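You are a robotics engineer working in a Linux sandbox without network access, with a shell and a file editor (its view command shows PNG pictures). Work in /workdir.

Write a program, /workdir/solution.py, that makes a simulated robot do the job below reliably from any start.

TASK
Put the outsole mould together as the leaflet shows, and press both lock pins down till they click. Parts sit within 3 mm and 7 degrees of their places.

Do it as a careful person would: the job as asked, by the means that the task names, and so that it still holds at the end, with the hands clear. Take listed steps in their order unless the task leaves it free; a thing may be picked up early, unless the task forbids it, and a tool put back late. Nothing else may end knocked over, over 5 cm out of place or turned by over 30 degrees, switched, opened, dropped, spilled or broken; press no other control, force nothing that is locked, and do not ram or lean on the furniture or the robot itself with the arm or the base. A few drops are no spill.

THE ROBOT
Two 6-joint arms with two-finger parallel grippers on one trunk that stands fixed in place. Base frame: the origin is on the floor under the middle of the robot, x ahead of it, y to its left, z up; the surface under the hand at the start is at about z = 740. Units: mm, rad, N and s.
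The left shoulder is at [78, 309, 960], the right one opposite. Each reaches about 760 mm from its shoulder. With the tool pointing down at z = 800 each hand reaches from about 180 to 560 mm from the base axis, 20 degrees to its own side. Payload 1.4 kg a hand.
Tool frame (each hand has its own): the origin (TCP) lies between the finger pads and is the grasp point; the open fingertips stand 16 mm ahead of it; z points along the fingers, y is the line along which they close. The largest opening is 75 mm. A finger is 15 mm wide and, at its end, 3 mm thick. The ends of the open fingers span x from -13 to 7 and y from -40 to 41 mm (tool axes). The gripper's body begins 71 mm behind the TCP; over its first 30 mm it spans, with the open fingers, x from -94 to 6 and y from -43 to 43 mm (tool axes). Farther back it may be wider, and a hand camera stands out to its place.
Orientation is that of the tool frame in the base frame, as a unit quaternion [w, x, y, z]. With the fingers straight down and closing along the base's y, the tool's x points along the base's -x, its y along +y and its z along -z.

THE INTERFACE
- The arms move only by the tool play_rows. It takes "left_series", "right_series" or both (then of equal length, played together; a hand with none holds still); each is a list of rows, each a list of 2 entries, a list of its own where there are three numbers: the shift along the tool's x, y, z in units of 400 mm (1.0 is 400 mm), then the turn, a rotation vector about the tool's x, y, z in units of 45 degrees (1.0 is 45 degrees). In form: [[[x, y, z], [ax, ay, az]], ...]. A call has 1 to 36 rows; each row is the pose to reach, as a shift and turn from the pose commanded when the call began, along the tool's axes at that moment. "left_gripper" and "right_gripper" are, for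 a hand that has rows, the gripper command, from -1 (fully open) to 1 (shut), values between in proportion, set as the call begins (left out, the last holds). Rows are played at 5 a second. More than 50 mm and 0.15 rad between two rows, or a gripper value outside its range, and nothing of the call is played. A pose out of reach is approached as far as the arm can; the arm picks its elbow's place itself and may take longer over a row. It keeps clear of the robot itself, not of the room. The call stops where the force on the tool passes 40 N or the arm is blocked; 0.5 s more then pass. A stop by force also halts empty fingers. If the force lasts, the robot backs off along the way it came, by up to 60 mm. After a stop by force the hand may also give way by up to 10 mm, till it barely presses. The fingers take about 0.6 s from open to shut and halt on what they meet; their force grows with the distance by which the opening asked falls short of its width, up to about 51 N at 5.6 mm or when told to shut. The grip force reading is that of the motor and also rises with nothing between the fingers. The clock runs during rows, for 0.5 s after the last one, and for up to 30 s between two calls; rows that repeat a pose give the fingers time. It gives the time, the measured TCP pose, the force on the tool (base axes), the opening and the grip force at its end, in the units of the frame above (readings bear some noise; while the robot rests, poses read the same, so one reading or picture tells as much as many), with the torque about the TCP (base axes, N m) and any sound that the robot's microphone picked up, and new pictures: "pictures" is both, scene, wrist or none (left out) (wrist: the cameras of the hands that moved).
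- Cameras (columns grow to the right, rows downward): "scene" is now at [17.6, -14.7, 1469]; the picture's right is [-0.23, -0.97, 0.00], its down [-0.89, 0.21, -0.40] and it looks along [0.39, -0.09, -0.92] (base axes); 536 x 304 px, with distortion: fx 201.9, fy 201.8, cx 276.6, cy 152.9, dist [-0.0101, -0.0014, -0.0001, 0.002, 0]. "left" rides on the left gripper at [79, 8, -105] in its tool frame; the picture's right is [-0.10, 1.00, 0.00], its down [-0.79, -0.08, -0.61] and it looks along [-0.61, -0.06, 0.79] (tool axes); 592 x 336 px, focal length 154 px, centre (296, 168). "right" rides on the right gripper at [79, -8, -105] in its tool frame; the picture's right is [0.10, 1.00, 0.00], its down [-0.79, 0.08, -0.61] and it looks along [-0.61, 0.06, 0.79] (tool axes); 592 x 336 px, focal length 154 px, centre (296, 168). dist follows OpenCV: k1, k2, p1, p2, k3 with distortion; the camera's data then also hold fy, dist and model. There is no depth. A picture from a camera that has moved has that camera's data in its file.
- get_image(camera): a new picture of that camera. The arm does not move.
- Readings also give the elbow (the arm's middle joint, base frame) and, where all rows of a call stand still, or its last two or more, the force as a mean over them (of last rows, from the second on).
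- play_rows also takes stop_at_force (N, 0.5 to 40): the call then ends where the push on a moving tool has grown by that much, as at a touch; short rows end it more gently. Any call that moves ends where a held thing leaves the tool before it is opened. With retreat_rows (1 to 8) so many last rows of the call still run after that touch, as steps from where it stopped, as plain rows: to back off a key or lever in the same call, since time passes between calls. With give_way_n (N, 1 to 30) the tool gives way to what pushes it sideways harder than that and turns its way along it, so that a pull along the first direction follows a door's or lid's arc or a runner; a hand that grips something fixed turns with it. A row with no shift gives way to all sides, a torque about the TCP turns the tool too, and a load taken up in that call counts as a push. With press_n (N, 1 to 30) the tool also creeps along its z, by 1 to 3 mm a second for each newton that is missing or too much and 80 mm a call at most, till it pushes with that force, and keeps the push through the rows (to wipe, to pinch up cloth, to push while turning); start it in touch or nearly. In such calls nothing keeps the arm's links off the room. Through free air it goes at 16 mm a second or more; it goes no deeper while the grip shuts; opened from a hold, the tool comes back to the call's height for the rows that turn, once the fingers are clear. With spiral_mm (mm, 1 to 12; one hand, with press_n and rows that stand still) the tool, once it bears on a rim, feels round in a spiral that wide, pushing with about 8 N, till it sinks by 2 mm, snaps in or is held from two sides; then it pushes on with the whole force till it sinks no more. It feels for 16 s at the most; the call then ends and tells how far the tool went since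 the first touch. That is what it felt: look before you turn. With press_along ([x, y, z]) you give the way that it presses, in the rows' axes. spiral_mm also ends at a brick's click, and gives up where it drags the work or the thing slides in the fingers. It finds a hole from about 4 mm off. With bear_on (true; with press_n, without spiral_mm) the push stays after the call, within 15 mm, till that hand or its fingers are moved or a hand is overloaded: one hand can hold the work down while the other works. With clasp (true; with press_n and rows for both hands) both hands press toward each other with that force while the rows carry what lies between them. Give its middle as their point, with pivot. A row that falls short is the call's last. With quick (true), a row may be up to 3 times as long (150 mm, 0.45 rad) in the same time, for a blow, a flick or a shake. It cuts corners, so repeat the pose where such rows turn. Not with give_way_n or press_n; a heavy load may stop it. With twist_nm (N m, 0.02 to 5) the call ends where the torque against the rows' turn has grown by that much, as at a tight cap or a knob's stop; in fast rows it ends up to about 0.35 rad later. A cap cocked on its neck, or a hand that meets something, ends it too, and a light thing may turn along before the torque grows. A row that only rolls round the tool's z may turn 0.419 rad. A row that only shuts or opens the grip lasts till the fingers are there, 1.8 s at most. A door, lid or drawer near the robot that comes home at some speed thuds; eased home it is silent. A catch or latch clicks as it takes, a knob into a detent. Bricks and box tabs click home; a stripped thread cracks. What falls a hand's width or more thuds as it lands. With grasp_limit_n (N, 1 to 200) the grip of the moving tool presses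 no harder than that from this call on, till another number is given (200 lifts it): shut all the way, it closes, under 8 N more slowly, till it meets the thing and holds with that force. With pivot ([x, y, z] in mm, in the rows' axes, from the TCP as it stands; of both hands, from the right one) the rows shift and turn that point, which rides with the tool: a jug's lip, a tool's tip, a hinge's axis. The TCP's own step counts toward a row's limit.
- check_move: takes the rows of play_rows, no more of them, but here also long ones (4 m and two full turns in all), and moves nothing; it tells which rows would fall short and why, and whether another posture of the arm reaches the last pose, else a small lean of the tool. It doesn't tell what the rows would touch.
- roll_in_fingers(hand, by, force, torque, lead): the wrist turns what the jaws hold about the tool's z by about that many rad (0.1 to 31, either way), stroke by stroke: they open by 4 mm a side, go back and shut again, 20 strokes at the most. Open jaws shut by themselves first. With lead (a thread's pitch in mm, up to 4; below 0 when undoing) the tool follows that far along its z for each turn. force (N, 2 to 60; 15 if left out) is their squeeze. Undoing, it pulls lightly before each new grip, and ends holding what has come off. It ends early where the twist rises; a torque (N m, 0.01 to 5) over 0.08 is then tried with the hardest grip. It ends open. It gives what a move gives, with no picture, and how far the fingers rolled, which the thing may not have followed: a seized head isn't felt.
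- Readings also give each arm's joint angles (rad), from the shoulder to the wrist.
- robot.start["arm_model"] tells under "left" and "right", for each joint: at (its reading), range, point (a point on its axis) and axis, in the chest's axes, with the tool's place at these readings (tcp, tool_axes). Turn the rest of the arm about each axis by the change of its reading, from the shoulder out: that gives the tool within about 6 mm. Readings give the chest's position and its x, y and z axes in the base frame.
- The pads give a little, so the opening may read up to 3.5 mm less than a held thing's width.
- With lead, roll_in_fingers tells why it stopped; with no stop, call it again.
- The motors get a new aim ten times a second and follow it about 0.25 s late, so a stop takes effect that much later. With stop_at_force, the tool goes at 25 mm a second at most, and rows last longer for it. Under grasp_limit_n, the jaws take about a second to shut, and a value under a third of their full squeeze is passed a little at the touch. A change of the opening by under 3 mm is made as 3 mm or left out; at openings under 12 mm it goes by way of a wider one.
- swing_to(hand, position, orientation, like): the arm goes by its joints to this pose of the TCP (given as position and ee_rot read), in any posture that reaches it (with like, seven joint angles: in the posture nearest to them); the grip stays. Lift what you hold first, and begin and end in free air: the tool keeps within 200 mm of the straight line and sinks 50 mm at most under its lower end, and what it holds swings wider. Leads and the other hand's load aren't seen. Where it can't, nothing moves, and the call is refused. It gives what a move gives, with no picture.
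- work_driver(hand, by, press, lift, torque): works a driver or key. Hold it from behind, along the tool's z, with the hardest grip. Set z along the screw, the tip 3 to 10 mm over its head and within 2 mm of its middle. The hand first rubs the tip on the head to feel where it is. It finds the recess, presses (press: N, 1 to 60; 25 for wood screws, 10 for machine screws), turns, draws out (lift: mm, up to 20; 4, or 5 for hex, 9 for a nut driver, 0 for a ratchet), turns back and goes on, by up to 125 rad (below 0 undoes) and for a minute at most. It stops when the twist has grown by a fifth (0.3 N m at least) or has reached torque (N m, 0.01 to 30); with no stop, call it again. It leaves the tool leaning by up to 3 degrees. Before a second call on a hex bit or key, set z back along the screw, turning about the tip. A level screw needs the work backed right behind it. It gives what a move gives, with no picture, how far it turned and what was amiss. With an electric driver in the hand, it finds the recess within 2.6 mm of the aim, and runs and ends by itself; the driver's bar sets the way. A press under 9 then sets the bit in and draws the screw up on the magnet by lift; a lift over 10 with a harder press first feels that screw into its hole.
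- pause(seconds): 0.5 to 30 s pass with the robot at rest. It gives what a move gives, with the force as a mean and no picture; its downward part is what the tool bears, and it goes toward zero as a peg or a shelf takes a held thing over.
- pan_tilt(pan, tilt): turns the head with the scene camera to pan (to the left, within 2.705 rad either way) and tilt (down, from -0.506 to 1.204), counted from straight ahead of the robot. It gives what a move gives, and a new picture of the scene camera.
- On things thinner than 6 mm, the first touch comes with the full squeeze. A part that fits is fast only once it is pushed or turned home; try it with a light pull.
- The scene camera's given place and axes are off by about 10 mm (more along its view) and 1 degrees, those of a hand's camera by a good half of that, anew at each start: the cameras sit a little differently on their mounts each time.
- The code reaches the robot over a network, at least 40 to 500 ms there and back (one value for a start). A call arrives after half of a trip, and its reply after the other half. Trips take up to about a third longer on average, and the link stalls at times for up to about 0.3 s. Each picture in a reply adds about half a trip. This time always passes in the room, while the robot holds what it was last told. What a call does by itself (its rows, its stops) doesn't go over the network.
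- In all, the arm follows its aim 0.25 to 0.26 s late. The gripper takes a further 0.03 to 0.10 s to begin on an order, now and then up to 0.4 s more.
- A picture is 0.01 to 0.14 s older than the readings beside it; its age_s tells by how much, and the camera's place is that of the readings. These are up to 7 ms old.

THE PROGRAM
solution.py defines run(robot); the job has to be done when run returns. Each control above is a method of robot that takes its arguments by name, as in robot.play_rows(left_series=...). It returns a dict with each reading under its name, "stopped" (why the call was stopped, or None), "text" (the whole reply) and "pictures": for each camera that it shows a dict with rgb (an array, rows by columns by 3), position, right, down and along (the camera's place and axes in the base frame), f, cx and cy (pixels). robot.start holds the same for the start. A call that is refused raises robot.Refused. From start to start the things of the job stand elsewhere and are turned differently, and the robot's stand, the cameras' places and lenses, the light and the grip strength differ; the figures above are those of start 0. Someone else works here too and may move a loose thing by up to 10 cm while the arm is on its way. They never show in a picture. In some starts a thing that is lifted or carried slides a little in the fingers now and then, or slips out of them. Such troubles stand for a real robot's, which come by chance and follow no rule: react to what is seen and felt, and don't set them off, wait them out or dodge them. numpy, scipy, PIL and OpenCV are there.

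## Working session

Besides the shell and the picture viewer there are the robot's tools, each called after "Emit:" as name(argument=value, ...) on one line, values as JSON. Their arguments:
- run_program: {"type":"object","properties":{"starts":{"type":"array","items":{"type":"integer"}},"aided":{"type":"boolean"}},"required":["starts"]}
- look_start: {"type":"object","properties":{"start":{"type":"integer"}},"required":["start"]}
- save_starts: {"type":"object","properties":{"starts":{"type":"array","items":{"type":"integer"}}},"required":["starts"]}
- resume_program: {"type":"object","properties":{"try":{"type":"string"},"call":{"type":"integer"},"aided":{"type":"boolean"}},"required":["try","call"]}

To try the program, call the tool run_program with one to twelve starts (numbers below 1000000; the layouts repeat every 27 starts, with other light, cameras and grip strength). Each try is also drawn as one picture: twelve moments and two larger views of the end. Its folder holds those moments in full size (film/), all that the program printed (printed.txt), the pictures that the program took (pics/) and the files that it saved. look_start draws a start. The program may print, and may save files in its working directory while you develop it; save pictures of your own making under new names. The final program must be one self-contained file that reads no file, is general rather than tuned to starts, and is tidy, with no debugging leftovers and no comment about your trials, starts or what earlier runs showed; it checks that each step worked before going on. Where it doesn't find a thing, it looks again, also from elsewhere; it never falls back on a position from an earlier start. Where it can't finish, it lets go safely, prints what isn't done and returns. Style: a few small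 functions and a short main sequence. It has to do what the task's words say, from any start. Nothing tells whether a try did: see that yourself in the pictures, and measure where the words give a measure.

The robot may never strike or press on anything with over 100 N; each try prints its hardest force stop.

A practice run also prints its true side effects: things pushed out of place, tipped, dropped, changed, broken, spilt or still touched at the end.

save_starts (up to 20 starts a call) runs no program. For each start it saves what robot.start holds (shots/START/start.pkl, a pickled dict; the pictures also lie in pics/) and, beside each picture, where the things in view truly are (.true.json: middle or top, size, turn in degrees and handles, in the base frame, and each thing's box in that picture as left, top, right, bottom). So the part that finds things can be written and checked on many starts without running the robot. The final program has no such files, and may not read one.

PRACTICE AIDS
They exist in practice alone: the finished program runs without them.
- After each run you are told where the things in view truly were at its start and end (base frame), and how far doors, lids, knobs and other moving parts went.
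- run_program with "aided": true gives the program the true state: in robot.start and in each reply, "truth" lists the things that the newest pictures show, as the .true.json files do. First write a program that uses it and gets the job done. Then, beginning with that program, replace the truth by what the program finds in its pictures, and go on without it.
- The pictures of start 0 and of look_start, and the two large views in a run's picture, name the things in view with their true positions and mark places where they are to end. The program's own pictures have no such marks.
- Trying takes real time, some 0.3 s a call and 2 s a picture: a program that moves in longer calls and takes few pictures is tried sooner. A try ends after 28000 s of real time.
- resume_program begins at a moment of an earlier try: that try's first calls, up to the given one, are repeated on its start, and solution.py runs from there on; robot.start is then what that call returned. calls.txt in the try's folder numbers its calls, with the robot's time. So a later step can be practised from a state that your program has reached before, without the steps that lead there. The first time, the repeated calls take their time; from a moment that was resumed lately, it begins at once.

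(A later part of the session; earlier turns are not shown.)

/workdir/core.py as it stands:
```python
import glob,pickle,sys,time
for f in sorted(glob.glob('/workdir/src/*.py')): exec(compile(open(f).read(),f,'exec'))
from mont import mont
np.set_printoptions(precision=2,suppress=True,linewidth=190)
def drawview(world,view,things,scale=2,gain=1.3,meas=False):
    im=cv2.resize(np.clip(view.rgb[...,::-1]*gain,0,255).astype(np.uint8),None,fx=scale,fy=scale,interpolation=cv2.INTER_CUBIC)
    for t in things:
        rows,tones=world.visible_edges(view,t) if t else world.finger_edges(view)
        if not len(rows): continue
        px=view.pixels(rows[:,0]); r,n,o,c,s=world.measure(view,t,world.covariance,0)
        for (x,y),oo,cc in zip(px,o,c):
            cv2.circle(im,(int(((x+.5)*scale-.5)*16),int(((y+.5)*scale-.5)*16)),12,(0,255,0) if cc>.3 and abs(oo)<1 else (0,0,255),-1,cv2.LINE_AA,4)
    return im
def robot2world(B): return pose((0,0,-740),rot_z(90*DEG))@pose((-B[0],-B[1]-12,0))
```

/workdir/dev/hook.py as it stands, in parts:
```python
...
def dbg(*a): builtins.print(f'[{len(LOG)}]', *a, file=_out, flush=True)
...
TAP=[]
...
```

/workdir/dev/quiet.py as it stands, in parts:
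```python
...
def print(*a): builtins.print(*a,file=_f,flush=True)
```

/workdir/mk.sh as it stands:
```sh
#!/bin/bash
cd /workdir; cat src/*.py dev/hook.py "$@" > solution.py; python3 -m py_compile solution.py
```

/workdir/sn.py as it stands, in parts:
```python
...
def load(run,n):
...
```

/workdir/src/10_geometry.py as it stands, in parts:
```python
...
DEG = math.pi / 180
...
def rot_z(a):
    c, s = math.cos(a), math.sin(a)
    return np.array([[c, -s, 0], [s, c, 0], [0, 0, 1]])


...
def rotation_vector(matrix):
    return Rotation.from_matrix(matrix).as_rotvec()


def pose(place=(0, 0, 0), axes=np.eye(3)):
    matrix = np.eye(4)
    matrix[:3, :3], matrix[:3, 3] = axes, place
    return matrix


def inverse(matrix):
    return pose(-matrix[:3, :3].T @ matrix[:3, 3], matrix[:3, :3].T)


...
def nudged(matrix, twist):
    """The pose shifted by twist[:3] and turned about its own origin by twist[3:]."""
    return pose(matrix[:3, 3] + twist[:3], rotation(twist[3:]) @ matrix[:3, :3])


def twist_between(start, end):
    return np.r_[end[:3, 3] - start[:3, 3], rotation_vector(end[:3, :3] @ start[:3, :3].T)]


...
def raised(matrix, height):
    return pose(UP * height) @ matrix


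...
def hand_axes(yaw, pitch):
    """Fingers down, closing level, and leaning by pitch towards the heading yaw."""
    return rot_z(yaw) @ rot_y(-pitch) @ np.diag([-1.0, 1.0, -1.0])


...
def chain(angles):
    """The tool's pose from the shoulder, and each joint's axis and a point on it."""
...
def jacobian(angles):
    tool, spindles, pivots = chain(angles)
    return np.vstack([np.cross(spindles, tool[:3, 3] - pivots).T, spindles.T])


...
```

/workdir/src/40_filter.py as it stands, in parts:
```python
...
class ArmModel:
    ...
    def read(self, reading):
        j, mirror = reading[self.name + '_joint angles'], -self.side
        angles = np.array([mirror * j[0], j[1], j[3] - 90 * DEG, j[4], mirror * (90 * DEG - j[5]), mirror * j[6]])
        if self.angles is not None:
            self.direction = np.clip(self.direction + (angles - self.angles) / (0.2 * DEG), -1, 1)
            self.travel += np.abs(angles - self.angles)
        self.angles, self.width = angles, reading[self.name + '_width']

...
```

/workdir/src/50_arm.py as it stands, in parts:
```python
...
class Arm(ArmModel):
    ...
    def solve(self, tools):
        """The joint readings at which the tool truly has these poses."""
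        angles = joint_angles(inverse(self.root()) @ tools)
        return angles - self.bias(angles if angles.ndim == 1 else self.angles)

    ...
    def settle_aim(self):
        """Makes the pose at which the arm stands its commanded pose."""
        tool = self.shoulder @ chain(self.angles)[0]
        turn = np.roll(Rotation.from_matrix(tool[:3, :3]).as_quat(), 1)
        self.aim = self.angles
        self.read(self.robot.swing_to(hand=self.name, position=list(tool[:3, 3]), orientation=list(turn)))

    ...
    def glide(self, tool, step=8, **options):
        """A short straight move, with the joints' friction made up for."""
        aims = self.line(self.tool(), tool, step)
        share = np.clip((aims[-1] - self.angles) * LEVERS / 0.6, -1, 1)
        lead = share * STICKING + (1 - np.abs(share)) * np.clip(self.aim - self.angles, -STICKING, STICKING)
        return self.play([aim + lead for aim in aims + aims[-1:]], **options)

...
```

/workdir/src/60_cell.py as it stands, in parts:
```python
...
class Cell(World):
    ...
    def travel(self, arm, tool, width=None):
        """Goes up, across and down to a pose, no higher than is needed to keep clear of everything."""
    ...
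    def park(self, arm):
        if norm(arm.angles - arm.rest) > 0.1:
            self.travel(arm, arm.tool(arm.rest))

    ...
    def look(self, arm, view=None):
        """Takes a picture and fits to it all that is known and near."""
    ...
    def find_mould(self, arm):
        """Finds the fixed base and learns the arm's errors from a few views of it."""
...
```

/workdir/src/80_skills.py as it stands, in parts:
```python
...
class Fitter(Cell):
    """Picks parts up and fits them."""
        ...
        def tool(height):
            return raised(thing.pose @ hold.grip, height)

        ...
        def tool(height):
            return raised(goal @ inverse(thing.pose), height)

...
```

```bash
cd /workdir && cat > t13.py <<'EOF'
from sn import *
K=pickle.load(open(sys.argv[1]+'/kin.pkl','rb')); R=[(n,q,q-aim,W,mf) for n,name,aim,q,W,mf,t in K if name=='right' and n>3]
def fit(name,make,rows):
    A=np.vstack([make(q)[rows]*d for n,q,d,W,mf in R]); b=np.concatenate([W[rows] for n,q,d,W,mf in R])
    A=np.c_[A,np.tile(np.eye(len(rows)),(len(R),1))]
    k=np.linalg.lstsq(A,b,rcond=None)[0]; print(name,rows,k,'res',(A@k-b).reshape(-1,len(rows)).std(0),'sd',b.reshape(-1,len(rows)).std(0))
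def Jm(q): J=jacobian(q); J[:3]/=1000; return J
for rows in ([0,1,2],[3,4,5]):
    fit('inv',lambda q:np.linalg.inv(Jm(q).T),rows)
    for lam in (0.02,0.05,0.1): fit(f'dls{lam}',lambda q:np.linalg.solve(Jm(q)@Jm(q).T+lam**2*np.eye(6),Jm(q)),rows)
fit('pos',lambda q:np.linalg.pinv(Jm(q)[:3].T),[0,1,2])
for n,q,d,W,mf in R[-18:]: print(n,np.round(d*1000),W,mf)
for n,q,d,W,mf in R[110:140]: print(n,np.round(d*1000),W,mf)
EOF
python3 t13.py runs/017_start13
```

```text
inv [0, 1, 2] [10.17 17.67 -4.29 16.41 -5.2  -2.48 -0.33 -0.23  0.11] res [2.01 2.24 1.12] sd [2.07 2.32 1.43]
dls0.02 [0, 1, 2] [10.13 18.75 -4.04 16.69 -5.34 -2.18 -0.31 -0.21  0.09] res [2.01 2.24 1.11] sd [2.07 2.32 1.43]
dls0.05 [0, 1, 2] [ 9.46 23.66 -2.33 17.06 -6.97 -0.57 -0.21 -0.11  0.03] res [2.01 2.24 1.03] sd [2.07 2.32 1.43]
dls0.1 [0, 1, 2] [  6.88  34.95   4.67  16.14 -13.14   3.82  -0.02   0.04  -0.1 ] res [2.01 2.24 0.9 ] sd [2.07 2.32 1.43]
inv [3, 4, 5] [ 0.69 -0.36  0.27  0.32  1.86 -0.03 -0.    0.   -0.  ] res [0.03 0.04 0.03] sd [0.03 0.04 0.03]
dls0.02 [3, 4, 5] [ 0.72 -0.39  0.29  0.34  1.86 -0.02 -0.    0.   -0.  ] res [0.03 0.04 0.03] sd [0.03 0.04 0.03]
dls0.05 [3, 4, 5] [ 0.88 -0.58  0.37  0.42  1.88  0.02 -0.    0.   -0.  ] res [0.03 0.04 0.03] sd [0.03 0.04 0.03]
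dls0.1 [3, 4, 5] [ 1.44 -1.22  0.47  0.67  1.92  0.14 -0.    0.    0.  ] res [0.03 0.04 0.03] sd [0.03 0.04 0.03]
pos [0, 1, 2] [  29.46   38.46   15.74   -0.23   38.45 -220.34   -0.06   -0.03   -0.45] res [2.02 2.23 0.92] sd [2.07 2.32 1.43]
333 [ -9. -37.  36. -10.  -0.  -2.] [ 1.5   1.8   1.8  -0.08  0.03 -0.04] None
334 [ -9. -37.  36. -10.  -0.  -2.] [ 0.3   0.8   1.6  -0.03  0.02 -0.01] [0.94, 0.71, 1.63]
335 [-11. -35.  37. -11.  -3.  -3.] [-1.1  -2.7   2.1   0.05 -0.01 -0.03] None
336 [-11. -35.  37. -11.  -3.  -3.] [-0.5  -1.8   3.2   0.05  0.02 -0.01] [-0.75, -1.82, 2.43]
337 [-11. -40.  31. -14.  -3.  -6.] [-1.4  -1.1   3.1   0.05  0.01  0.03] None
338 [-11. -40.  31. -14.  -3.  -6.] [-0.5  -1.5   3.8   0.07  0.   -0.03] [-0.46, -1.92, 3.07]
339 [-11. -44.  25.  11.  -1.  -8.] [-3.   -4.5   4.9   0.02  0.02 -0.02] None
340 [-11. -44.  23.  11.  -1.  -8.] [-3.2  -4.7   4.8   0.05  0.02 -0.02] [-3.05, -4.52, 3.98]
341 [ -9. -52.  20.  26.  -1.  -8.] [ 1.1   0.5   7.4   0.    0.08 -0.01] None
342 [ -9. -52.  20.  26.  -1.  -8.] [ 2.    1.    6.5  -0.03  0.1   0.03] [1.33, 0.66, 7.01]
343 [ -9. -69.  20.  36.  -2. -10.] [ 0.2   0.4  10.3   0.    0.02 -0.08] None
344 [ -9. -69.  20.  36.  -2. -10.] [ 0.9   0.4  10.   -0.1   0.09 -0.02] [0.82, 0.51, 9.52]
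345 [ -9. -55.  27.  19.  -3. -10.] [-5.1  -7.2   4.5   0.07 -0.01  0.07] None
346 [ -9. -55.  25.  19.  -3. -10.] [-5.   -7.    4.4   0.08 -0.01  0.01] [-4.63, -7.27, 5.14]
347 [ -9. -45.  41. -21.  -4. -10.] [-2.1  -4.3   2.3   0.06  0.06  0.03] None
348 [ -9. -45.  41. -21.  -5. -10.] [-2.6  -4.5   2.6   0.11  0.    0.06] [-2.35, -4.54, 2.1]
349 [ -9. -28.  40. -17.  -6.  -7.] [-4.   -5.2  -1.2   0.03 -0.06  0.  ] None
350 [ -9. -26.  40. -17.  -6.  -7.] [-3.7  -4.4   0.2   0.03 -0.06  0.06] [-2.89, -4.39, -0.02]
114 [  3. -15.  16. -12.  -1.   4.] [-5.2  -7.4   0.6   0.05 -0.03  0.01] None
115 [  1. -15.  16. -11.  -1.   4.] [-3.2  -3.3  -0.3   0.03 -0.02  0.01] [-2.88, -3.23, 0.56]
116 [  1. -15.  14. -12.  -1.   4.] [-1.8  -2.2   0.3  -0.03 -0.04  0.02] None
117 [  1. -15.  12. -12.  -1.   4.] [-2.2  -2.8   0.3   0.03  0.    0.02] None
118 [  1. -16.  13. -12.  -1.   4.] [0.2  1.3  0.2  0.   0.   0.01] None
119 [  1. -15.  11. -12.  -1.   4.] [ 0.3   1.    1.2   0.02 -0.02  0.04] None
120 [  1. -15.   8.  -9.  -1.   2.] [-2.1  -2.3   0.7   0.03 -0.03 -0.01] None
121 [  3. -15.   8. -11.  -1.   4.] [ 0.6   1.2   0.5   0.01  0.04 -0.03] None
122 [  1. -15.  11. -11.  -1.   4.] [ 0.9   0.8   0.6  -0.03  0.01  0.02] None
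123 [ -1. -15.  24. -16.   0.   4.] [-2.7  -3.2   1.8  -0.02 -0.06  0.05] None
124 [  1. -15.  22. -16.  -1.   4.] [-0.3  -0.3  -0.1  -0.02  0.    0.01] None
125 [  1. -15.  21. -16.  -1.   4.] [-0.3   0.6   0.7  -0.03 -0.05  0.  ] None
126 [  3. -15.  23. -18.   0.   4.] [-3.5  -2.2  -0.5   0.02 -0.04 -0.03] None
127 [  1. -16.  21. -18.  -1.   2.] [ 1.    2.    1.1  -0.04 -0.03  0.  ] None
128 [  3. -15.  29. -19.  -1.   4.] [-3.   -3.8   0.8   0.02 -0.03  0.03] None
129 [  1. -16.  27. -19.  -1.   2.] [ 0.1  -0.1   0.4  -0.01  0.   -0.02] None
130 [  3. -15.  28. -18.  -1.   4.] [-4.8  -5.1  -0.5   0.04  0.    0.03] None
131 [ -1. -15.  21. -11.  -1.   2.] [-4.3  -4.1  -0.2   0.   -0.06 -0.02] None
132 [  1. -15.  26. -12.  -1.   2.] [-2.8  -3.1   0.1  -0.03  0.02 -0.01] None
133 [  1. -13.  19.  -7.  -1.   2.] [-4.1  -4.8  -0.5   0.    0.   -0.03] None
134 [  1. -13.  23.  -9.  -1.   4.] [-3.8  -3.9  -0.5   0.01 -0.01  0.02] None
135 [  1. -13.  23.  -7.  -1.   2.] [-3.5  -4.2   0.    0.03 -0.01 -0.03] None
136 [  1. -13.  18.  -7.  -1.   4.] [-3.4  -4.5  -0.2   0.02 -0.04  0.06] None
137 [  1. -13.  21. -11.  -1.   4.] [-4.9  -4.7   0.4   0.02 -0.03 -0.01] None
138 [  1. -11.  22.  -9.  -1.   4.] [-4.4  -4.5  -0.1   0.06 -0.01  0.02] None
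139 [  1. -11.  25. -11.  -1.   4.] [-5.2  -5.2  -0.2   0.04 -0.05  0.  ] None
140 [ -1. -13.  21.  -7.  -1.   4.] [ 1.1   1.4  -0.4   0.    0.02  0.  ] None
141 [  1. -11.  20.  -5.  -1.   4.] [-0.1   0.3  -0.3  -0.02  0.06 -0.04] None
142 [  3. -11.  13.  -2.  -1.   4.] [ 0.5   1.7   0.   -0.05  0.02 -0.01] None
143 [  3. -13.   8.  -5.  -1.   4.] [ 1.5   0.9   1.5  -0.01  0.06  0.06] None
```

```bash
cd /workdir && cat > t13.py <<'EOF'
from sn import *
K=pickle.load(open(sys.argv[1]+'/kin.pkl','rb')); st,L=pickle.load(open(sys.argv[1]+'/log.pkl','rb'))
last=None
for n,name,aim,q,W,mf,t in K:
    if name!='right' or n==0: continue
    r=L[n-1][2]; M=pose((60,-300,960))@chain(q)[0]; Q=r['right_ee_rot']; Tr=pose(r['right_position'],Rotation.from_quat(np.roll(Q,-1)).as_matrix())
    e=twist_between(chain(aim)[0],chain(q)[0]); f=twist_between(M,Tr)
    if n<20 or n%14==0 or 171<n<178 or 330<n<335: print(n,len(L[n-1][1].get('right_series',[])),np.round((q-aim)*1000),e[:3].round(1),(e[3:]/DEG).round(1),'| fk',f[:3].round(1),(f[3:]/DEG).round(1),W[:3])
EOF
python3 t13.py runs/017_start13; sed -n 60,62p runs/017_start13/calls.txt | cut -c1-300
```

```text
1 14 [  1.   7. -19.  18.  -7.  -9.] [-0.3 -1.4  3.1] [-0.2  0.5  0.5] | fk [0.1 0.2 0. ] [ 0. -0. -0.] [ 2.1 -1.   0.9]
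3 21 [ -9. -12.   6.   9.  12.  -9.] [-1.6 -4.2  3.4] [0.3 0.5 0.2] | fk [ 0.   0.1 -0. ] [-0.  -0.   0.1] [-3.6 -3.9 -2.9]
4 1 [ -9. -12.   6.   9.  12.  -9.] [-1.6 -4.2  3.4] [0.3 0.5 0.2] | fk [ 0.   0.2 -0. ] [-0.  -0.   0.1] [-4.7 -3.4 -2.3]
5 12 [ -3. -13.  -2.   6.  11.   0.] [-0.3  0.1  5.3] [0.7 0.1 0.1] | fk [-0.4 -0.1  0.1] [-0.   0.1 -0. ] [1.1 1.7 1.7]
6 1 [ -1. -13.  -2.   6.   9.   0.] [-0.8  0.4  5.4] [0.7 0.1 0.2] | fk [-0.2 -0.3 -0.2] [-0.   0.1  0. ] [0.2 0.5 1.7]
7 13 [ 5. -9. -8.  6. -6. -2.] [0.4 1.6 5.4] [ 0.1 -0.6  0.3] | fk [ 0.  -0.1 -0.1] [-0.  -0.1  0. ] [ 0.1 -0.1  2. ]
8 1 [ 5. -9. -4.  4. -6. -2.] [-0.1  1.1  4.4] [ 0.  -0.6  0.3] | fk [0.2 0.1 0.2] [-0.  -0.  -0.1] [-0.2  0.2  0.7]
9 18 [ -0. -21.  -3.   7.  -8.   8.] [1.5 0.1 7.6] [ 0.5 -0.9 -0.6] | fk [-0.3 -0.3 -0.6] [-0.1  0.2 -0. ] [0.  0.5 2.2]
10 1 [ -0. -17.  -1.   5.  -8.   8.] [ 1.1 -0.3  5.8] [ 0.3 -0.7 -0.6] | fk [-0.1  0.2  0. ] [-0.  -0.   0.1] [ 0.1 -0.3  1.3]
11 15 [ -3. -12.  -6.   8.  12.  -5.] [0.2 1.4 5.8] [0.8 0.2 0.3] | fk [-0.4  0.3 -0. ] [ 0.  -0.   0.1] [1.1 0.9 2.7]
12 1 [ -3. -12.  -6.   8.  12.  -5.] [0.2 1.4 5.8] [0.8 0.2 0.3] | fk [-0.4  0.2  0.1] [ 0.  -0.   0.1] [ 0.3 -0.9  1.7]
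13 15 [  4. -20.   5.   1.  -7.   3.] [0.3 1.9 8.5] [ 0.4 -0.8 -0. ] | fk [-0.1  0.1 -0. ] [-0.  0. -0.] [0.1 0.4 1.2]
14 1 [  4. -20.   5.   1.  -7.   3.] [0.3 1.9 8.5] [ 0.4 -0.8 -0. ] | fk [-0.1 -0.  -0. ] [-0.  0. -0.] [-0.5  0.4  2.1]
15 36 [ 0. -2.  1. -2. -2. -5.] [0.7 0.  0.9] [-0.  -0.2  0.2] | fk [-0.  -0.3 -0.5] [-0.   0.   0.1] [-0.5 -1.4  0.2]
16 2 [-1.  4.  6. -2.  1. -2.] [-0.9 -1.9 -3.6] [-0.3  0.3  0.1] | fk [-0.1  0.1 -0.2] [-0.1  0.   0. ] [ 1.2  1.  -1. ]
17 1 [-0.  4.  6. -2.  1. -2.] [-1.3 -1.5 -3.6] [-0.3  0.3  0.1] | fk [ 0.2 -0.2 -0.1] [-0.1  0.  -0. ] [ 1.7  2.9 -1.7]
18 36 [-4.  1.  1. -5.  3. -6.] [ 1.8 -0.9 -0.6] [ 0.1 -0.   0.1] | fk [0.1 0.4 0.1] [ 0.  -0.1 -0.1] [-1.4 -2.5  0.5]
19 2 [-4.  7. -1.  2.  6. -1.] [-0.2 -1.7 -3.5] [-0.2  0.5 -0. ] | fk [ 0.1 -0.3  0.2] [-0.1 -0.1 -0. ] [ 5.7  7.  -1. ]
28 2 [-2. 10. -8. 11.  0.  1.] [-0.5 -1.9 -2.9] [-0.5  0.5 -0.1] | fk [0.1 0.4 0.4] [ 0.1 -0.1  0. ] [ 2.2  2.4 -1.4]
42 12 [-0.  6.  7.  4. -1.  2.] [-2.5 -3.  -4.7] [-0.7  0.6 -0.2] | fk [-0.3  0.7  0.1] [ 0.2 -0.1  0. ] [-4.7 -6.2 -0.7]
56 17 [ 3.  6. -3.  2. -1.  6.] [-1.4  0.8 -2.3] [-0.2  0.2 -0.2] | fk [ 0.5 -0.4 -0.3] [-0.1  0.  -0.1] [1.1 1.3 1.2]
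70 1 [-4.  6. -1.  2. -1.  2.] [ 0.8 -2.3 -2.9] [-0.3  0.3 -0.3] | fk [-0.1 -0.   0.1] [-0. -0. -0.] [-1.  -2.  -0.6]
84 1 [ 6.  6. -1.  2. -1.  4.] [-2.9  1.4 -2.9] [-0.3  0.3  0.1] | fk [ 0.  -0.4 -0.4] [-0.1 -0.1 -0.1] [-1.8 -2.  -0.4]
98 1 [  3. -16.   6.  -5.  -1.   4.] [0.5 2.6 6.4] [ 0.7 -0.6 -0.1] | fk [ 0.4 -0.5  0.2] [-0.1 -0.2 -0. ] [-1.   0.6  1.5]
112 1 [-1. 15. 13. -5. -1.  4.] [ -2.9  -3.9 -11.1] [-0.9  0.9 -0.3] | fk [-0.2  0.6  0.2] [ 0.  -0.   0.1] [ 2.2  2.1 -0.8]
126 1 [  3. -15.  23. -18.   0.   4.] [-1.4  0.9  1.4] [ 0.5 -0.3 -0. ] | fk [ 0.5 -0.3  0.2] [-0. -0.  0.] [-3.5 -2.2 -0.5]
140 1 [ -1. -13.  21.  -7.  -1.   4.] [-1.5 -2.4  0.5] [-0.   0.1 -0.3] | fk [-0.1 -0.1 -0.4] [-0.1 -0.   0. ] [ 1.1  1.4 -0.4]
154 1 [ -1. -13.  25. -16.   0.   2.] [-0.7 -1.5 -0.1] [ 0.2 -0.1 -0.2] | fk [-0.6 -0.1 -0.4] [-0.1  0.1  0. ] [-1.  -1.6 -0.6]
168 1 [ -1. -11.  20.  -4.  -1.   4.] [-1.9 -2.9 -0.1] [-0.2  0.2 -0.3] | fk [0.1 0.5 0.4] [ 0.  -0.   0.1] [-2.6 -3.1  0.4]
172 1 [ -1. -11.  27. -16.   0.   4.] [-1.4 -2.1 -1.6] [ 0.1  0.  -0.3] | fk [-0.2  0.2 -0.1] [0.1 0.  0.1] [-4.  -3.7  0.4]
173 11 [ 6. 11.  6.  1.  6. -2.] [-5.2  0.1 -6.7] [-0.5  1.   0.6] | fk [ 0.1 -0.   0.1] [-0.  -0.1  0.1] [ 4.2  3.9 -2.5]
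174 1 [ 6. 11.  6.  1.  6. -2.] [-5.2  0.1 -6.7] [-0.5  1.   0.6] | fk [ 0.2 -0.1  0. ] [-0.  -0.1  0.1] [ 2.4  3.  -1.4]
175 36 [ -1.  -9.  13. -13.  -4.  -7.] [ 0.2 -1.6  1.6] [-0.  -0.5  0.1] | fk [-0.  -0.   0.4] [ 0.1  0.  -0. ] [1.  0.3 0.2]
176 2 [-2. -3. 17. -7. -1.  1.] [-3.  -3.5 -3. ] [-0.3  0.3 -0.1] | fk [-0.3  0.3  0.5] [-0.  0.  0.] [-1.3 -1.3 -0.1]
177 1 [-2. -3. 17. -7. -1.  1.] [-3.  -3.5 -3. ] [-0.3  0.3 -0.1] | fk [-0.2  0.4  0.5] [-0.  0.  0.] [-1.5 -0.9 -0.5]
182 1 [-2.  0. 11.  3.  1.  1.] [-3.6 -3.9 -3.7] [-0.5  0.7 -0.1] | fk [-0.  -0.1  0.3] [-0.  0.  0.] [ 1.2 -0.1 -0.9]
196 11 [-3. -2.  8. -3. -1. -3.] [-0.7 -2.5 -1.2] [-0.2  0.1 -0. ] | fk [-0.1  0.2  0. ] [-0.1  0.  -0.1] [ 1.8  1.2 -0.5]
210 34 [-1. -4. 18.  2. -0.  0.] [-4.9 -4.9 -3.8] [-0.6  0.7 -0.1] | fk [0.3 0.2 0.7] [ 0.1 -0.1  0. ] [-1.  -1.9 -0.9]
224 1 [-3. -4. 12. -6. -1. -1.] [-1.2 -3.4 -1.4] [-0.2  0.1 -0.2] | fk [-0.5  0.2  0.2] [-0.1  0.1  0.1] [-0.7 -0.4  1.3]
238 1 [ 1. -4. 12. -6. -1. -1.] [-2.3 -1.8 -1.4] [-0.2  0.1  0.1] | fk [0.1 0.1 0.6] [-0.  -0.1 -0. ] [-0.6 -1.6  0.4]
252 1 [ -2. -18.  10.   0.  -0.  -1.] [-0.3 -1.6  4.8] [ 0.2 -0.3 -0.1] | fk [ 0.1 -0.3 -0.3] [-0.1  0.  -0.1] [-3.4 -3.   1.8]
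266 1 [-2.  8. 10.  3. -0. -1.] [-4.  -4.8 -6.6] [-0.9  1.  -0.1] | fk [-0.5 -0.1 -0.3] [-0.1  0.1  0. ] [-0.1  0.7 -1.6]
280 1 [ -2. -18.   8.   1.  -0.  -1.] [ 0.  -1.4  5. ] [ 0.2 -0.4 -0.1] | fk [ 0.2 -0.3 -0.2] [-0.   0.   0.1] [-1.4 -2.   1. ]
294 1 [ -6. -17.  11.   3.   2.  -1.] [-0.4 -3.6  3.5] [ 0.1 -0.1 -0.3] | fk [-0.7  0.2 -0.6] [-0.2  0.1  0.2] [-3.9 -4.8  0.9]
308 1 [ -4. -17.   5.   3.   2.  -1.] [ 0.9 -1.4  5.2] [ 0.3 -0.3 -0.1] | fk [-0.  -0.2  0.1] [0.  0.1 0.1] [0.8 0.9 0.9]
322 1 [ -6. -15.   3.  14.   4.  -3.] [-0.4 -3.3  3.9] [-0.1  0.2 -0.1] | fk [-0.4  0.  -0. ] [-0.  0. -0.] [-1.7 -1.4  1. ]
331 1 [ -6. -13.   3.  11.   4. -10.] [-0.1 -3.4  3.2] [-0.3  0.2  0.2] | fk [-0.4 -0.1  0. ] [-0.  0.  0.] [-1.5  0.1  1.8]
332 1 [ -6. -15.   5.  -6.   4.  -8.] [ 2.4 -1.2  5.1] [ 0.4 -0.5  0.1] | fk [-0.4  0.3 -0.1] [-0.1  0.   0.1] [0.9 0.9 1.4]
333 13 [ -9. -37.  36. -10.  -0.  -2.] [ 2.7 -4.2  9.3] [ 0.4 -0.4 -0.4] | fk [0.4 0.3 0.4] [ 0.1 -0.1  0. ] [1.5 1.8 1.8]
334 1 [ -9. -37.  36. -10.  -0.  -2.] [ 2.7 -4.2  9.3] [ 0.4 -0.4 -0.4] | fk [0.3 0.3 0.2] [ 0.1 -0.1  0. ] [0.3 0.8 1.6]
336 4 [-11. -35.  37. -11.  -3.  -3.] [ 4.2 -5.4  8.5] [ 0.3 -0.5 -0.5] | fk [-0.3  0.1 -0.4] [-0. -0.  0.] [-0.5 -1.8  3.2]
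350 4 [ -9. -26.  40. -17.  -6.  -7.] [ 3.  -6.2  2.6] [-0.2 -0.4 -0.2] | fk [-0.1  0.2  0.4] [ 0.1 -0.1 -0. ] [-3.7 -4.4  0.2]
60 234.3 s play_rows
61 235.2 s play_rows
62 236.0 s play_rows
```

```bash
cd /workdir && cat > dev/e6.py <<'EOF'
def main(robot):
    c=Fitter(robot); c.park(c.arms[1]); a=c.arms[0]; c.find_mould(a)
    def rep(tag,P,r=None):
        e=twist_between(P,a.tool()); r=r or TAP[0].last
        dbg('R',tag,'pos',np.round(e[:3],1),'rot',np.round(e[3:]/DEG,1),'dq',np.round((a.angles-a.aim)*1000),'F',np.round(rot_z(90*DEG)@r.get('right_mean force',r['right_wrist_force']),1),'M',r['right_torque'])
    def go(P,d,tag):
        aims=[a.solve(nudged(P,np.r_[d,0,0,0]))]; 
        try: a.play(aims*4)
        except Trouble: pass
        rep(f'{tag} {d}',P)
    import types
    def play(self,aims,width=None,**o):
        start=inverse(chain(self.aim)[0]); steps=[start@chain(x)[0] for x in aims]
        r=robot.play_rows(right_series=[[list(s[:3,3]/400),list(rotation_vector(s[:3,:3])/(45*DEG))] for s in steps]); self.aim=np.array(aims[-1]); self.read(r); return r
    for pitch in (20,45):
        # lateral stiffness against the base's toe end and its front
        P=pose((156,0,32),hand_axes(90*DEG,pitch*DEG)); c.travel(a,raised(P,40),0); c.look(a); a.glide(P); a.play=types.MethodType(play,a)
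        for d in (0,-5,-10,-20,-30,-40,-20,0): go(P,(d,0,0),'side')
        del a.play
        P=pose((120,-85,28),hand_axes(90*DEG,pitch*DEG)); c.travel(a,raised(P,40),0); c.look(a); a.glide(P); a.play=types.MethodType(play,a)
        for d in (0,10,20,30,40,50,30,0): go(P,(0,d,0),'front')
        del a.play
        P=pose((110,-35,46),hand_axes(110*DEG,pitch*DEG)); c.travel(a,raised(P,20),0); a.settle_aim(); c.look(a); a.glide(P); a.play=types.MethodType(play,a)
        for d in ((0,0,-10),(5,0,-10),(10,0,-10),(20,0,-10),(0,0,-10),(-10,0,-10),(-20,0,-10),(0,0,-10),(0,10,-10),(0,20,-10),(0,0,-10),(0,-10,-10),(0,0,-10),(0,0,-20),(0,0,-35),(0,0,-10),(0,0,5)): go(P,d,'slide')
        del a.play
        for f,o in ((8,{}),(3,{}),(3,{'spiral_mm':4}),(20,{})):
            a.glide(raised(P,5)); a.settle_aim(); a.glide(P); t0=TAP[0].last['t']
            r=robot.play_rows(right_series=[[[0,0,0],[0,0,0]]]*20,press_n=f,press_along=list(-a.tool()[2,:3]),**o); a.read(r); rep(f"press {f} {o} {r['t']-t0:.1f}s",P)
            a.read(robot.play_rows(right_series=[[[0,0,0],[0,0,0]]]*4)); rep('after',P); a.settle_aim()
        a.glide(raised(P,20)); a.settle_aim()
EOF
./mk.sh dev/e6.py
```

```text
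(no output)
```

Emit:
run_program(starts=[12])

```text
start 12: the program ran to its end; ended at 277 s after 150 calls; force stops 0; side effects: none; picture: runs/018_start12/film.png
truly, at the start (base frame, mm): heel tread plate middle [645.0, -183.0, 752.0], turned 101.0 degrees; arch tread plate middle [553.0, -162.0, 747.0], turned -21.0 degrees; ball tread plate middle [642.0, 41.0, 747.0], turned 75.0 degrees; toe tread plate middle [473.0, -168.0, 747.0], turned -172.0 degrees; size stamp middle [570.0, -261.0, 750.0], turned -20.0 degrees; heel filler middle [630.0, -289.0, 745.0], turned -98.0 degrees; mould frame middle [443.0, 57.0, 751.0], turned 95.0 degrees; mould lid middle [536.0, 306.0, 755.0], turned -11.0 degrees; guide pin middle [617.0, 435.0, 782.0], turned -90.0 degrees; air vent middle [403.0, 435.0, 776.0], turned -90.0 degrees; guide pin middle [577.0, 435.0, 782.0], turned -90.0 degrees; air vent middle [369.0, 435.0, 776.0], turned -90.0 degrees; pouring bush middle [443.0, 435.0, 779.0], turned -90.0 degrees; lock pin middle [340.0, 123.0, 750.0], turned -110.0 degrees; lock pin middle [350.0, 277.0, 750.0], turned 102.0 degrees; yellow sandal middle [427.0, 695.0, 760.0], turned -5.0 degrees
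truly, at the end (base frame, mm): heel tread plate middle [645.0, -183.0, 752.0], turned 101.0 degrees; arch tread plate middle [553.0, -162.0, 747.0], turned -21.0 degrees; ball tread plate middle [642.0, 41.0, 747.0], turned 75.0 degrees; toe tread plate middle [473.0, -168.0, 747.0], turned -172.0 degrees; size stamp middle [570.0, -261.0, 750.0], turned -20.0 degrees; heel filler middle [630.0, -289.0, 745.0], turned -98.0 degrees; mould frame middle [445.0, 57.0, 751.0], turned 96.0 degrees; mould lid middle [536.0, 306.0, 755.0], turned -11.0 degrees; guide pin middle [617.0, 435.0, 782.0], turned -90.0 degrees; air vent middle [403.0, 435.0, 776.0], turned -90.0 degrees; guide pin middle [577.0, 435.0, 782.0], turned -90.0 degrees; air vent middle [369.0, 435.0, 776.0], turned -90.0 degrees; pouring bush middle [443.0, 435.0, 779.0], turned -90.0 degrees; lock pin middle [340.0, 123.0, 750.0], turned -110.0 degrees; lock pin middle [350.0, 277.0, 750.0], turned 102.0 degrees; mould leaflet middle [803.0, 155.0, 873.0], turned -91.0 degrees
```

```bash
cd /workdir && grep -E " R |STOP|TROUB|Trace" runs/018_start12/out.txt | cut -c1-200 | sed 's/  */ /g; s/\[ /[/g'
```

```text
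[16] R side (0, 0, 0) pos [0.6 -1.4 -1.2] rot [-0.2 -0.4 -0. ] dq [2. 1. 3. 1. -5. 1.] F [0.1 -0.5 -0.2] M [-0.05, 0.0, -0.05]
[17] R side (-5, 0, 0) pos [-2. 1.8 3.4] rot [0.5 -0. -0. ] dq [-2. -16. 19. -13. -4. -5.] F [5.1 -8.1 0.6] M [-0.01, -0.06, 0.04]
[18] R side (-10, 0, 0) pos [-3.5 1.6 4. ] rot [0.3 -0.2 -0.2] dq [-9. -22. 29. -11. -4. -7.] F [6.7 -8.5 0.6] M [0.09, -0.05, 0.02]
[19] R side (-20, 0, 0) pos [-4. 1.6 4.1] rot [0.1 -1.7 -0.7] dq [-19. -28. 38. 1. -25. -13.] F [8.4 -8.6 0.8] M [0.1, -0.03, 0.05]
[20] R side (-30, 0, 0) pos [-5.8 2.6 4.6] rot [-0.4 -3.1 -0.9] dq [-27. -24. 27. 25. -37. -24.] F [9.7 -8.3 1.2] M [0.05, 0.0, 0.05]
[21] R side (-40, 0, 0) pos [-7.3 3.5 4.1] rot [-0.7 -4.8 -1.1] dq [-34. -18. 19. 47. -59. -32.] F [11. -8.7 1.7] M [0.09, 0.03, 0.04]
[22] R side (-20, 0, 0) pos [-6.8 1.3 3.5] rot [-0. -3.6 -0.5] dq [-10. 9. -36. 53. -51. -13.] F [-4.5 9.8 3. ] M [-0.08, 0.12, -0.01]
[23] R side (0, 0, 0) pos [1.1 -2.9 -8.4] rot [-1.1 -1.1 0. ] dq [4. 31. -29. 24. -9. 1.] F [-5.9 8.3 -1.1] M [-0.1, 0.02, -0.04]
[27] R front (0, 0, 0) pos [1.2 0.1 10.4] rot [-0. -0.6 0.1] dq [0. -16. -17. 38. -7. -3.] F [0.1 0.5 5.4] M [-0.06, 0.11, 0.04]
[28] R front (0, 10, 0) pos [-1.5 5.4 11.6] rot [0.1 -0.5 0.4] dq [6. -26. 1. 32. -9. 1.] F [4.7 -6.7 3.3] M [-0.08, -0.04, -0.01]
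[29] R front (0, 20, 0) pos [-1.5 12.8 10.7] rot [-0.5 -0.2 0.5] dq [10. -31. 12. 27. 2. 3.] F [4.7 -7.9 4.1] M [-0.02, -0.11, -0.07]
[30] R front (0, 30, 0) pos [-1.5 14. 10.9] rot [-2.2 -0.4 1. ] dq [15. -36. 19. 52. 17. 2.] F [4.4 -9.8 4.9] M [-0.03, -0.01, -0.05]
[31] R front (0, 40, 0) pos [-1.3 14.5 10.6] rot [-4. -0.7 1.5] dq [21. -41. 26. 79. 32. 4.] F [4.8 -11.3 5.3] M [-0.01, -0.02, -0.06]
[32] R front (0, 50, 0) pos [-0.1 15.6 10.5] rot [-5.7 -1.4 1.7] dq [26. -44. 32. 108. 38. 6.] F [5. -13. 5.9] M [-0.06, -0.06, -0.08]
[33] R front (0, 30, 0) pos [0. 14.3 10. ] rot [-3.9 -0. 1.2] dq [7. -18. -16. 85. 42. -5.] F [-3.4 2.6 6.6] M [-0.05, 0.33, 0.08]
[34] R front (0, 0, 0) pos [-2.9 10.9 10.7] rot [1.5 1.1 -0.2] dq [-7. -8. -26. -1. -1. -6.] F [-3. 4.7 4.3] M [-0.05, 0.14, 0.09]
[39] R slide (0, 0, -10) pos [-0.4 -0.8 -0.2] rot [-0. -0.2 -0. ] dq [2. -14. -14. 29. -3. 2.] F [-1.7 1.8 3.4] M [-0.08, 0.07, -0.07]
[40] R slide (5, 0, -10) pos [0.6 -0.6 -0.8] rot [0.2 0.2 0.1] dq [7. -9. -22. 25. -0. 6.] F [-4.9 5. 3.6] M [-0.12, 0.1, -0.1]
[41] R slide (10, 0, -10) pos [1.2 -0.7 -0.7] rot [0.3 1. 0.2] dq [11. -8. -21. 15. 8. 12.] F [-5.7 4.6 3.2] M [-0.09, 0.08, -0.03]
[42] R slide (20, 0, -10) pos [3. -1.1 -1.2] rot [0.6 2.4 0.7] dq [18. -7. -17. -8. 26. 16.] F [-6.6 4.8 2.4] M [-0.09, 0.06, -0.05]
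[43] R slide (0, 0, -10) pos [0.9 -0.2 -0.2] rot [-0.2 1.2 0.1] dq [-3. -27. 15. 5. 20. -1.] F [5.8 -7.8 1.8] M [0.09, 0.0, 0.06]
[44] R slide (-10, 0, -10) pos [-4.9 -1.1 -0.1] rot [0.2 -0.4 -0.1] dq [-4. -34. 27. 7. -6. -5.] F [6.5 -7.5 1.7] M [-0.1, 0.06, 0.04]
[45] R slide (-20, 0, -10) pos [-8.1 -1.1 -0.5] rot [-0.3 -1.6 -0.3] dq [-11. -31. 21. 29. -17. -11.] F [8.4 -8.5 2.6] M [-0.02, 0.06, 0.05]
[46] R slide (0, 0, -10) pos [-5.8 -0.8 -0.9] rot [0.7 -0.2 0.2] dq [8. -10. -19. 17. -11. 4.] F [-4.8 5.6 3.8] M [-0.1, 0.09, -0.08]
[47] R slide (0, 10, -10) pos [-2.4 4.3 -0.3] rot [-0.7 0.3 0.1] dq [6. -22. 5. 26. 10. 7.] F [5.6 -9.4 2. ] M [-0.04, -0.04, -0.04]
[48] R slide (0, 20, -10) pos [-4.2 15.3 0.1] rot [-0.4 0.8 0.2] dq [7. -25. 9. 14. 13. 8.] F [5.1 -9.6 2.2] M [0.03, 0.12, -0.02]
[49] R slide (0, 0, -10) pos [-5.2 15.4 -0. ] rot [2.3 2.3 -0. ] dq [-7. 0. -33. -28. 11. -5.] F [-5.6 8.6 2. ] M [0.01, 0.13, 0.06]
[50] R slide (0, -10, -10) pos [-6.1 11.9 -0.2] rot [3.7 2.1 -0.5] dq [-12. 8. -42. -43. -7. -6.] F [-4.2 8.1 1.3] M [0.06, 0.03, 0.01]
[51] R slide (0, 0, -10) pos [-2.5 7. -0.7] rot [1.9 0.8 -0.4] dq [-3. -16. 1. -18. -8. 2.] F [5.4 -7.1 0.7] M [0.0, -0.08, -0.05]
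[52] R slide (0, 0, -20) pos [-2.9 7.6 -0.4] rot [1.9 0.9 -0.4] dq [-1. -31. -13. 7. -9. 3.] F [0.5 -0.8 5. ] M [-0.09, 0.11, -0.03]
[53] R slide (0, 0, -35) pos [-2.8 7.5 -2.3] rot [1.9 0.8 -0.4] dq [-1. -53. -26. 42. -9. 3.] F [0.9 -1.3 9.5] M [-0.1, 0.18, -0.02]
[54] R slide (0, 0, -10) pos [-2.8 7.1 -0.3] rot [1.8 0.9 -0.3] dq [-1. -17. -2. -17. -7. 1.] F [0.6 -0.6 1.9] M [0.01, 0.0, -0.03]
[55] R slide (0, 0, 5) pos [0.7 2.1 0.8] rot [0.7 0. -0.3] dq [-1. 1. 16. -28. -7. 1.] F [1.9 -2.1 -1.4] M [0.0, -0.07, 0.01]
[59] R press 8 {} 4.6s pos [0.2 0.2 -2.3] rot [-0. 0.1 -0.1] dq [-3. -10. -4. -3. -3. 2.] F [2. -2.7 8. ] M [-0.09, 0.11, -0.03]
[60] R after pos [0.2 0.2 -2.3] rot [-0. 0.1 -0.1] dq [-3. -10. -4. -3. -3. 2.] F [2.9 -3.9 10. ] M [-0.1, 0.13, -0.03]
[65] R press 3 {} 4.7s pos [0.7 -0.5 -1.2] rot [-0.2 -0.1 -0.1] dq [-2. -10. -9. 7. 1. 1.] F [3. -3.8 5. ] M [0.04, 0.06, 0.02]
[66] R after pos [0.7 -0.5 -1.2] rot [-0.2 -0.1 -0.1] dq [-2. -10. -9. 7. 1. 1.] F [3.4 -3.9 5.6] M [0.01, 0.06, -0.01]
[71] R press 3 {'spiral_mm': 4} 18.4s pos [-1.2 1. -0.8] rot [-0.1 -0.8 -0.3] dq [3. 10. -32. 35. -13. 6.] F [2.2 -2.7 5.6] M [-0.08, 0.17, 0.05]
[72] R after pos [-1.2 1. -0.8] rot [-0.1 -0.8 -0.3] dq [3. 10. -32. 35. -13. 6.] F [-2.4 3.4 7. ] M [-0.11, 0.18, 0.06]
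[77] R press 20 {} 4.6s pos [-1.4 -0.7 -4.7] rot [-0.3 -0.1 0.2] dq [4. 29. -18. 7. -3. -0.] F [4. -7.2 13.8] M [-0.15, 0.26, -0.08]
[78] R after pos [-1.2 -0.9 -4.7] rot [-0.4 -0.1 0.2] dq [4. 29. -18. 8. -3. -0.] F [7.7 -12.5 19.1] M [-0.14, 0.26, -0.06]
[85] R side (0, 0, 0) pos [-1. -1.5 1.2] rot [-0.1 0.1 0.2] dq [2. -6. 5. 1. 2. 0.] F [-0.3 0.4 -0.4] M [-0.01, 0.02, 0.04]
[86] R side (-5, 0, 0) pos [-2.9 0.1 3.9] rot [0.1 0.3 0. ] dq [-2. -15. 12. -1. 6. -2.] F [4.1 -4.4 1.4] M [0.06, 0.0, 0.05]
[87] R side (-10, 0, 0) pos [-3.1 0.6 4. ] rot [0.1 -0.3 -0.4] dq [-9. -17. 16. 1. -2. -5.] F [5.1 -4.8 1.9] M [0.09, -0.05, 0.05]
[88] R side (-20, 0, 0) pos [-3.9 0.7 3.9] rot [-0.2 -2.3 -1.3] dq [-15. -19. 15. 23. -29. -15.] F [6.8 -5.8 2.6] M [0.08, 0.0, 0.08]
[89] R side (-30, 0, 0) pos [-5.3 0.2 3.8] rot [-0.5 -4.1 -1.9] dq [-21. -23. 17. 43. -49. -25.] F [8. -6.4 3.3] M [0.0, -0.01, 0.05]
[90] R side (-40, 0, 0) pos [-6.5 0.6 4.8] rot [-0.6 -5.7 -2.6] dq [-28. -28. 23. 57. -70. -35.] F [9.5 -6.8 4.9] M [0.08, -0.04, 0.11]
[91] R side (-20, 0, 0) pos [-6.3 -1. 3.4] rot [0.1 -4.1 -1.8] dq [-4. -7. -9. 49. -64. -13.] F [-1.3 2. 3.4] M [-0.13, 0.09, -0.08]
[92] R side (0, 0, 0) pos [1.3 -1.7 -6. ] rot [-0.5 -0.9 -0.5] dq [3. 16. -9. 11. -13. 4.] F [-4.3 4.5 -1.7] M [-0.06, -0.01, -0.05]
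[96] R front (0, 0, 0) pos [-4.1 5.2 10.2] rot [1.6 1.1 -0.1] dq [1. -17. -1. -17. -6. -1.] F [0.7 0.3 2. ] M [-0.03, 0.06, 0.06]
[97] R front (0, 10, 0) pos [-6.1 10.1 9.1] rot [1.7 1.1 -0.2] dq [8. -20. 13. -22. -14. 10.] F [3.2 -3.7 2.3] M [0.07, -0.09, -0.03]
[98] R front (0, 20, 0) pos [-5. 11.1 9.4] rot [0.1 0. 0.8] dq [21. -35. 21. 15. -3. 4.] F [4.5 -9.1 5.4] M [-0.01, -0.1, -0.08]
[99] R front (0, 30, 0) pos [-4.2 12.3 9.2] rot [-1.5 -1.3 1.5] dq [30. -45. 20. 61. -1. 5.] F [5. -13.1 8.7] M [-0.04, -0.04, -0.08]
[100] R front (0, 40, 0) pos [-3.8 12.9 9.9] rot [-3.3 -2.5 2.2] dq [40. -56. 20. 110. 5. 4.] F [5.5 -16.6 11.8] M [-0.05, -0.01, -0.11]
[101] R front (0, 50, 0) pos [-3. 13.5 9.5] rot [-5.1 -3.5 3.1] dq [47. -66. 25. 149. 15. 2.] F [5.5 -18.4 13.9] M [-0.12, 0.06, -0.07]
[102] R front (0, 30, 0) pos [-2.2 13.2 9.2] rot [-3.3 -2.7 2.5] dq [27. -37. -16. 115. 14. -16.] F [-1.5 -6.4 10.6] M [-0.16, 0.27, 0.03]
[103] R front (0, 0, 0) pos [-6.9 9.3 9.3] rot [1.6 1.1 0.2] dq [-2. -2. -24. -13. -1. -9.] F [-3.4 3.6 1.3] M [-0.05, 0.07, 0.1]
[108] R slide (0, 0, -10) pos [-1.1 -0.8 -1.6] rot [0.1 0.2 -0.1] dq [4. -22. 1. 16. -3. 4.] F [3.5 -5.3 3.8] M [0.01, -0.02, -0.04]
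[109] R slide (5, 0, -10) pos [-1.3 -0.5 -1.4] rot [0.2 0.2 0.1] dq [11. -13. -17. 25. -6. 7.] F [-1.9 -0.2 3.3] M [-0.09, 0.15, -0.04]
[110] R slide (10, 0, -10) pos [0.2 -0.6 -2.3] rot [0.3 0.8 0.5] dq [14. -8. -18. 14. 1. 10.] F [-3.1 0.5 3.2] M [-0.13, 0.11, -0.06]
[111] R slide (20, 0, -10) pos [1.5 -0.4 -2. ] rot [0.5 2.4 1.3] dq [21. -1. -23. -6. 21. 18.] F [-4.7 1.9 0.9] M [-0.05, 0.08, -0.05]
[112] R slide (0, 0, -10) pos [0.6 2. -0.9] rot [0.6 1.3 0.2] dq [-3. -25. 17. -14. 15. 1.] F [4.5 -5. 2.3] M [0.06, -0.02, 0.06]
[113] R slide (-10, 0, -10) pos [-4.5 1.7 -1.7] rot [0.6 -0.6 -0.4] dq [-6. -26. 12. 9. -12. -9.] F [5.9 -6.3 4.3] M [-0.03, 0.06, 0.04]
[114] R slide (-20, 0, -10) pos [-9.8 2.9 -1.1] rot [0.7 -1.3 -0.9] dq [-11. -29. 14. 16. -21. -13.] F [6.2 -5.4 4.5] M [-0.1, 0.08, 0.04]
[115] R slide (0, 0, -10) pos [-10.8 3.7 -1.8] rot [1.5 0.9 0.1] dq [10. -1. -23. -8. -10. 5.] F [-3.5 1.9 2.1] M [-0.09, 0.08, -0.03]
[116] R slide (0, 10, -10) pos [-5.8 8.3 -1.4] rot [0.6 1.4 0.4] dq [7. -22. 14. -13. 9. 9.] F [2.9 -5.3 2. ] M [0.06, -0.03, -0.01]
[117] R slide (0, 20, -10) pos [-3.9 17.9 -1. ] rot [0.5 1. 0.3] dq [6. -25. 16. -7. 5. 7.] F [3.2 -5.6 2.4] M [0.05, 0.0, -0.04]
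[118] R slide (0, 0, -10) pos [-3.5 13.8 -0.9] rot [2.2 2. -0.1] dq [-8. 2. -18. -40. 9. -3.] F [-3.3 6. -0.6] M [0.03, 0.03, 0.07]
[119] R slide (0, -10, -10) pos [-4.1 3.4 -0.8] rot [2.4 1.4 -0.4] dq [-8. 4. -21. -33. -3. -6.] F [-2.8 5.3 -0.8] M [-0.03, 0.02, 0.04]
[120] R slide (0, 0, -10) pos [-2.7 2.5 -2. ] rot [1.6 0.8 -0.3] dq [1. -16. 12. -26. -10. 2.] F [3.4 -4.1 1.4] M [0.05, -0.09, -0.04]
[121] R slide (0, 0, -20) pos [-2.6 3. -2.2] rot [1.6 0.8 -0.3] dq [2. -40. 8. 0. -11. 1.] F [4.2 -7. 7.4] M [0.02, 0.03, 0.0]
[122] R slide (0, 0, -35) pos [-2.2 2.6 -3.8] rot [1.6 0.7 -0.3] dq [3. -76. 10. 36. -11. 1.] F [7.6 -12.6 14.9] M [-0.04, 0.2, 0.01]
[123] R slide (0, 0, -10) pos [-2.8 2.9 -1.3] rot [1.5 0.7 -0.2] dq [4. -17. 7. -19. -9. 0.] F [2.2 -3.6 1.7] M [0.01, -0.07, -0.05]
[124] R slide (0, 0, 5) pos [-2.1 2. 0.3] rot [0.8 0.2 -0.2] dq [4. 17. 2. -33. -9. 0.] F [-0.8 -0.3 -2.4] M [0.05, -0.12, -0.07]
[128] R press 8 {} 4.7s pos [-1.4 -0.3 -3.6] rot [0.1 0. 0.1] dq [5. 8. -8. -6. -5. 1.] F [3.9 -6.5 9.1] M [-0.05, 0.23, 0.01]
[129] R after pos [-1.2 -0.2 -3.6] rot [0.1 -0. 0.1] dq [5. 8. -8. -6. -7. 1.] F [5. -8.6 11.2] M [-0.04, 0.22, 0.01]
[134] R press 3 {} 4.7s pos [-0.5 -0.3 -1.6] rot [-0.1 0. 0.1] dq [3. -8. -8. 3. -2. 1.] F [1.3 -3.3 6.1] M [-0.12, 0.15, 0.0]
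[135] R after pos [-0.6 -0.2 -1.5] rot [-0. 0.1 0.1] dq [3. -8. -8. 2. -2. 1.] F [1.6 -3.9 7. ] M [-0.12, 0.21, -0.01]
[140] R press 3 {'spiral_mm': 4} 17.4s pos [-2.5 -4.7 -4.8] rot [7.2 3.5 -2.1] dq [35. -20. 146. -272. -70. 25.] F [1.5 -1.9 6.2] M [-0.02, 0.07, 0.07]
[141] R after pos [-2.5 -4.7 -4.8] rot [7.2 3.5 -2.1] dq [35. -20. 146. -272. -70. 25.] F [1.2 1.5 6.5] M [-0.08, 0.05, 0.07]
[146] R press 20 {} 4.7s pos [-0.4 -0. -4.1] rot [0.1 -0.7 0.1] dq [7. 1. 1. 6. -17. -4.] F [10.2 -16.6 17.8] M [-0.15, 0.41, 0.03]
[147] R after pos [-0.1 -0.8 -4.8] rot [-0.1 -0.8 0.1] dq [7. 1. 3. 6. -15. -4.] F [10.2 -17.3 20.3] M [-0.12, 0.35, -0.03]
```

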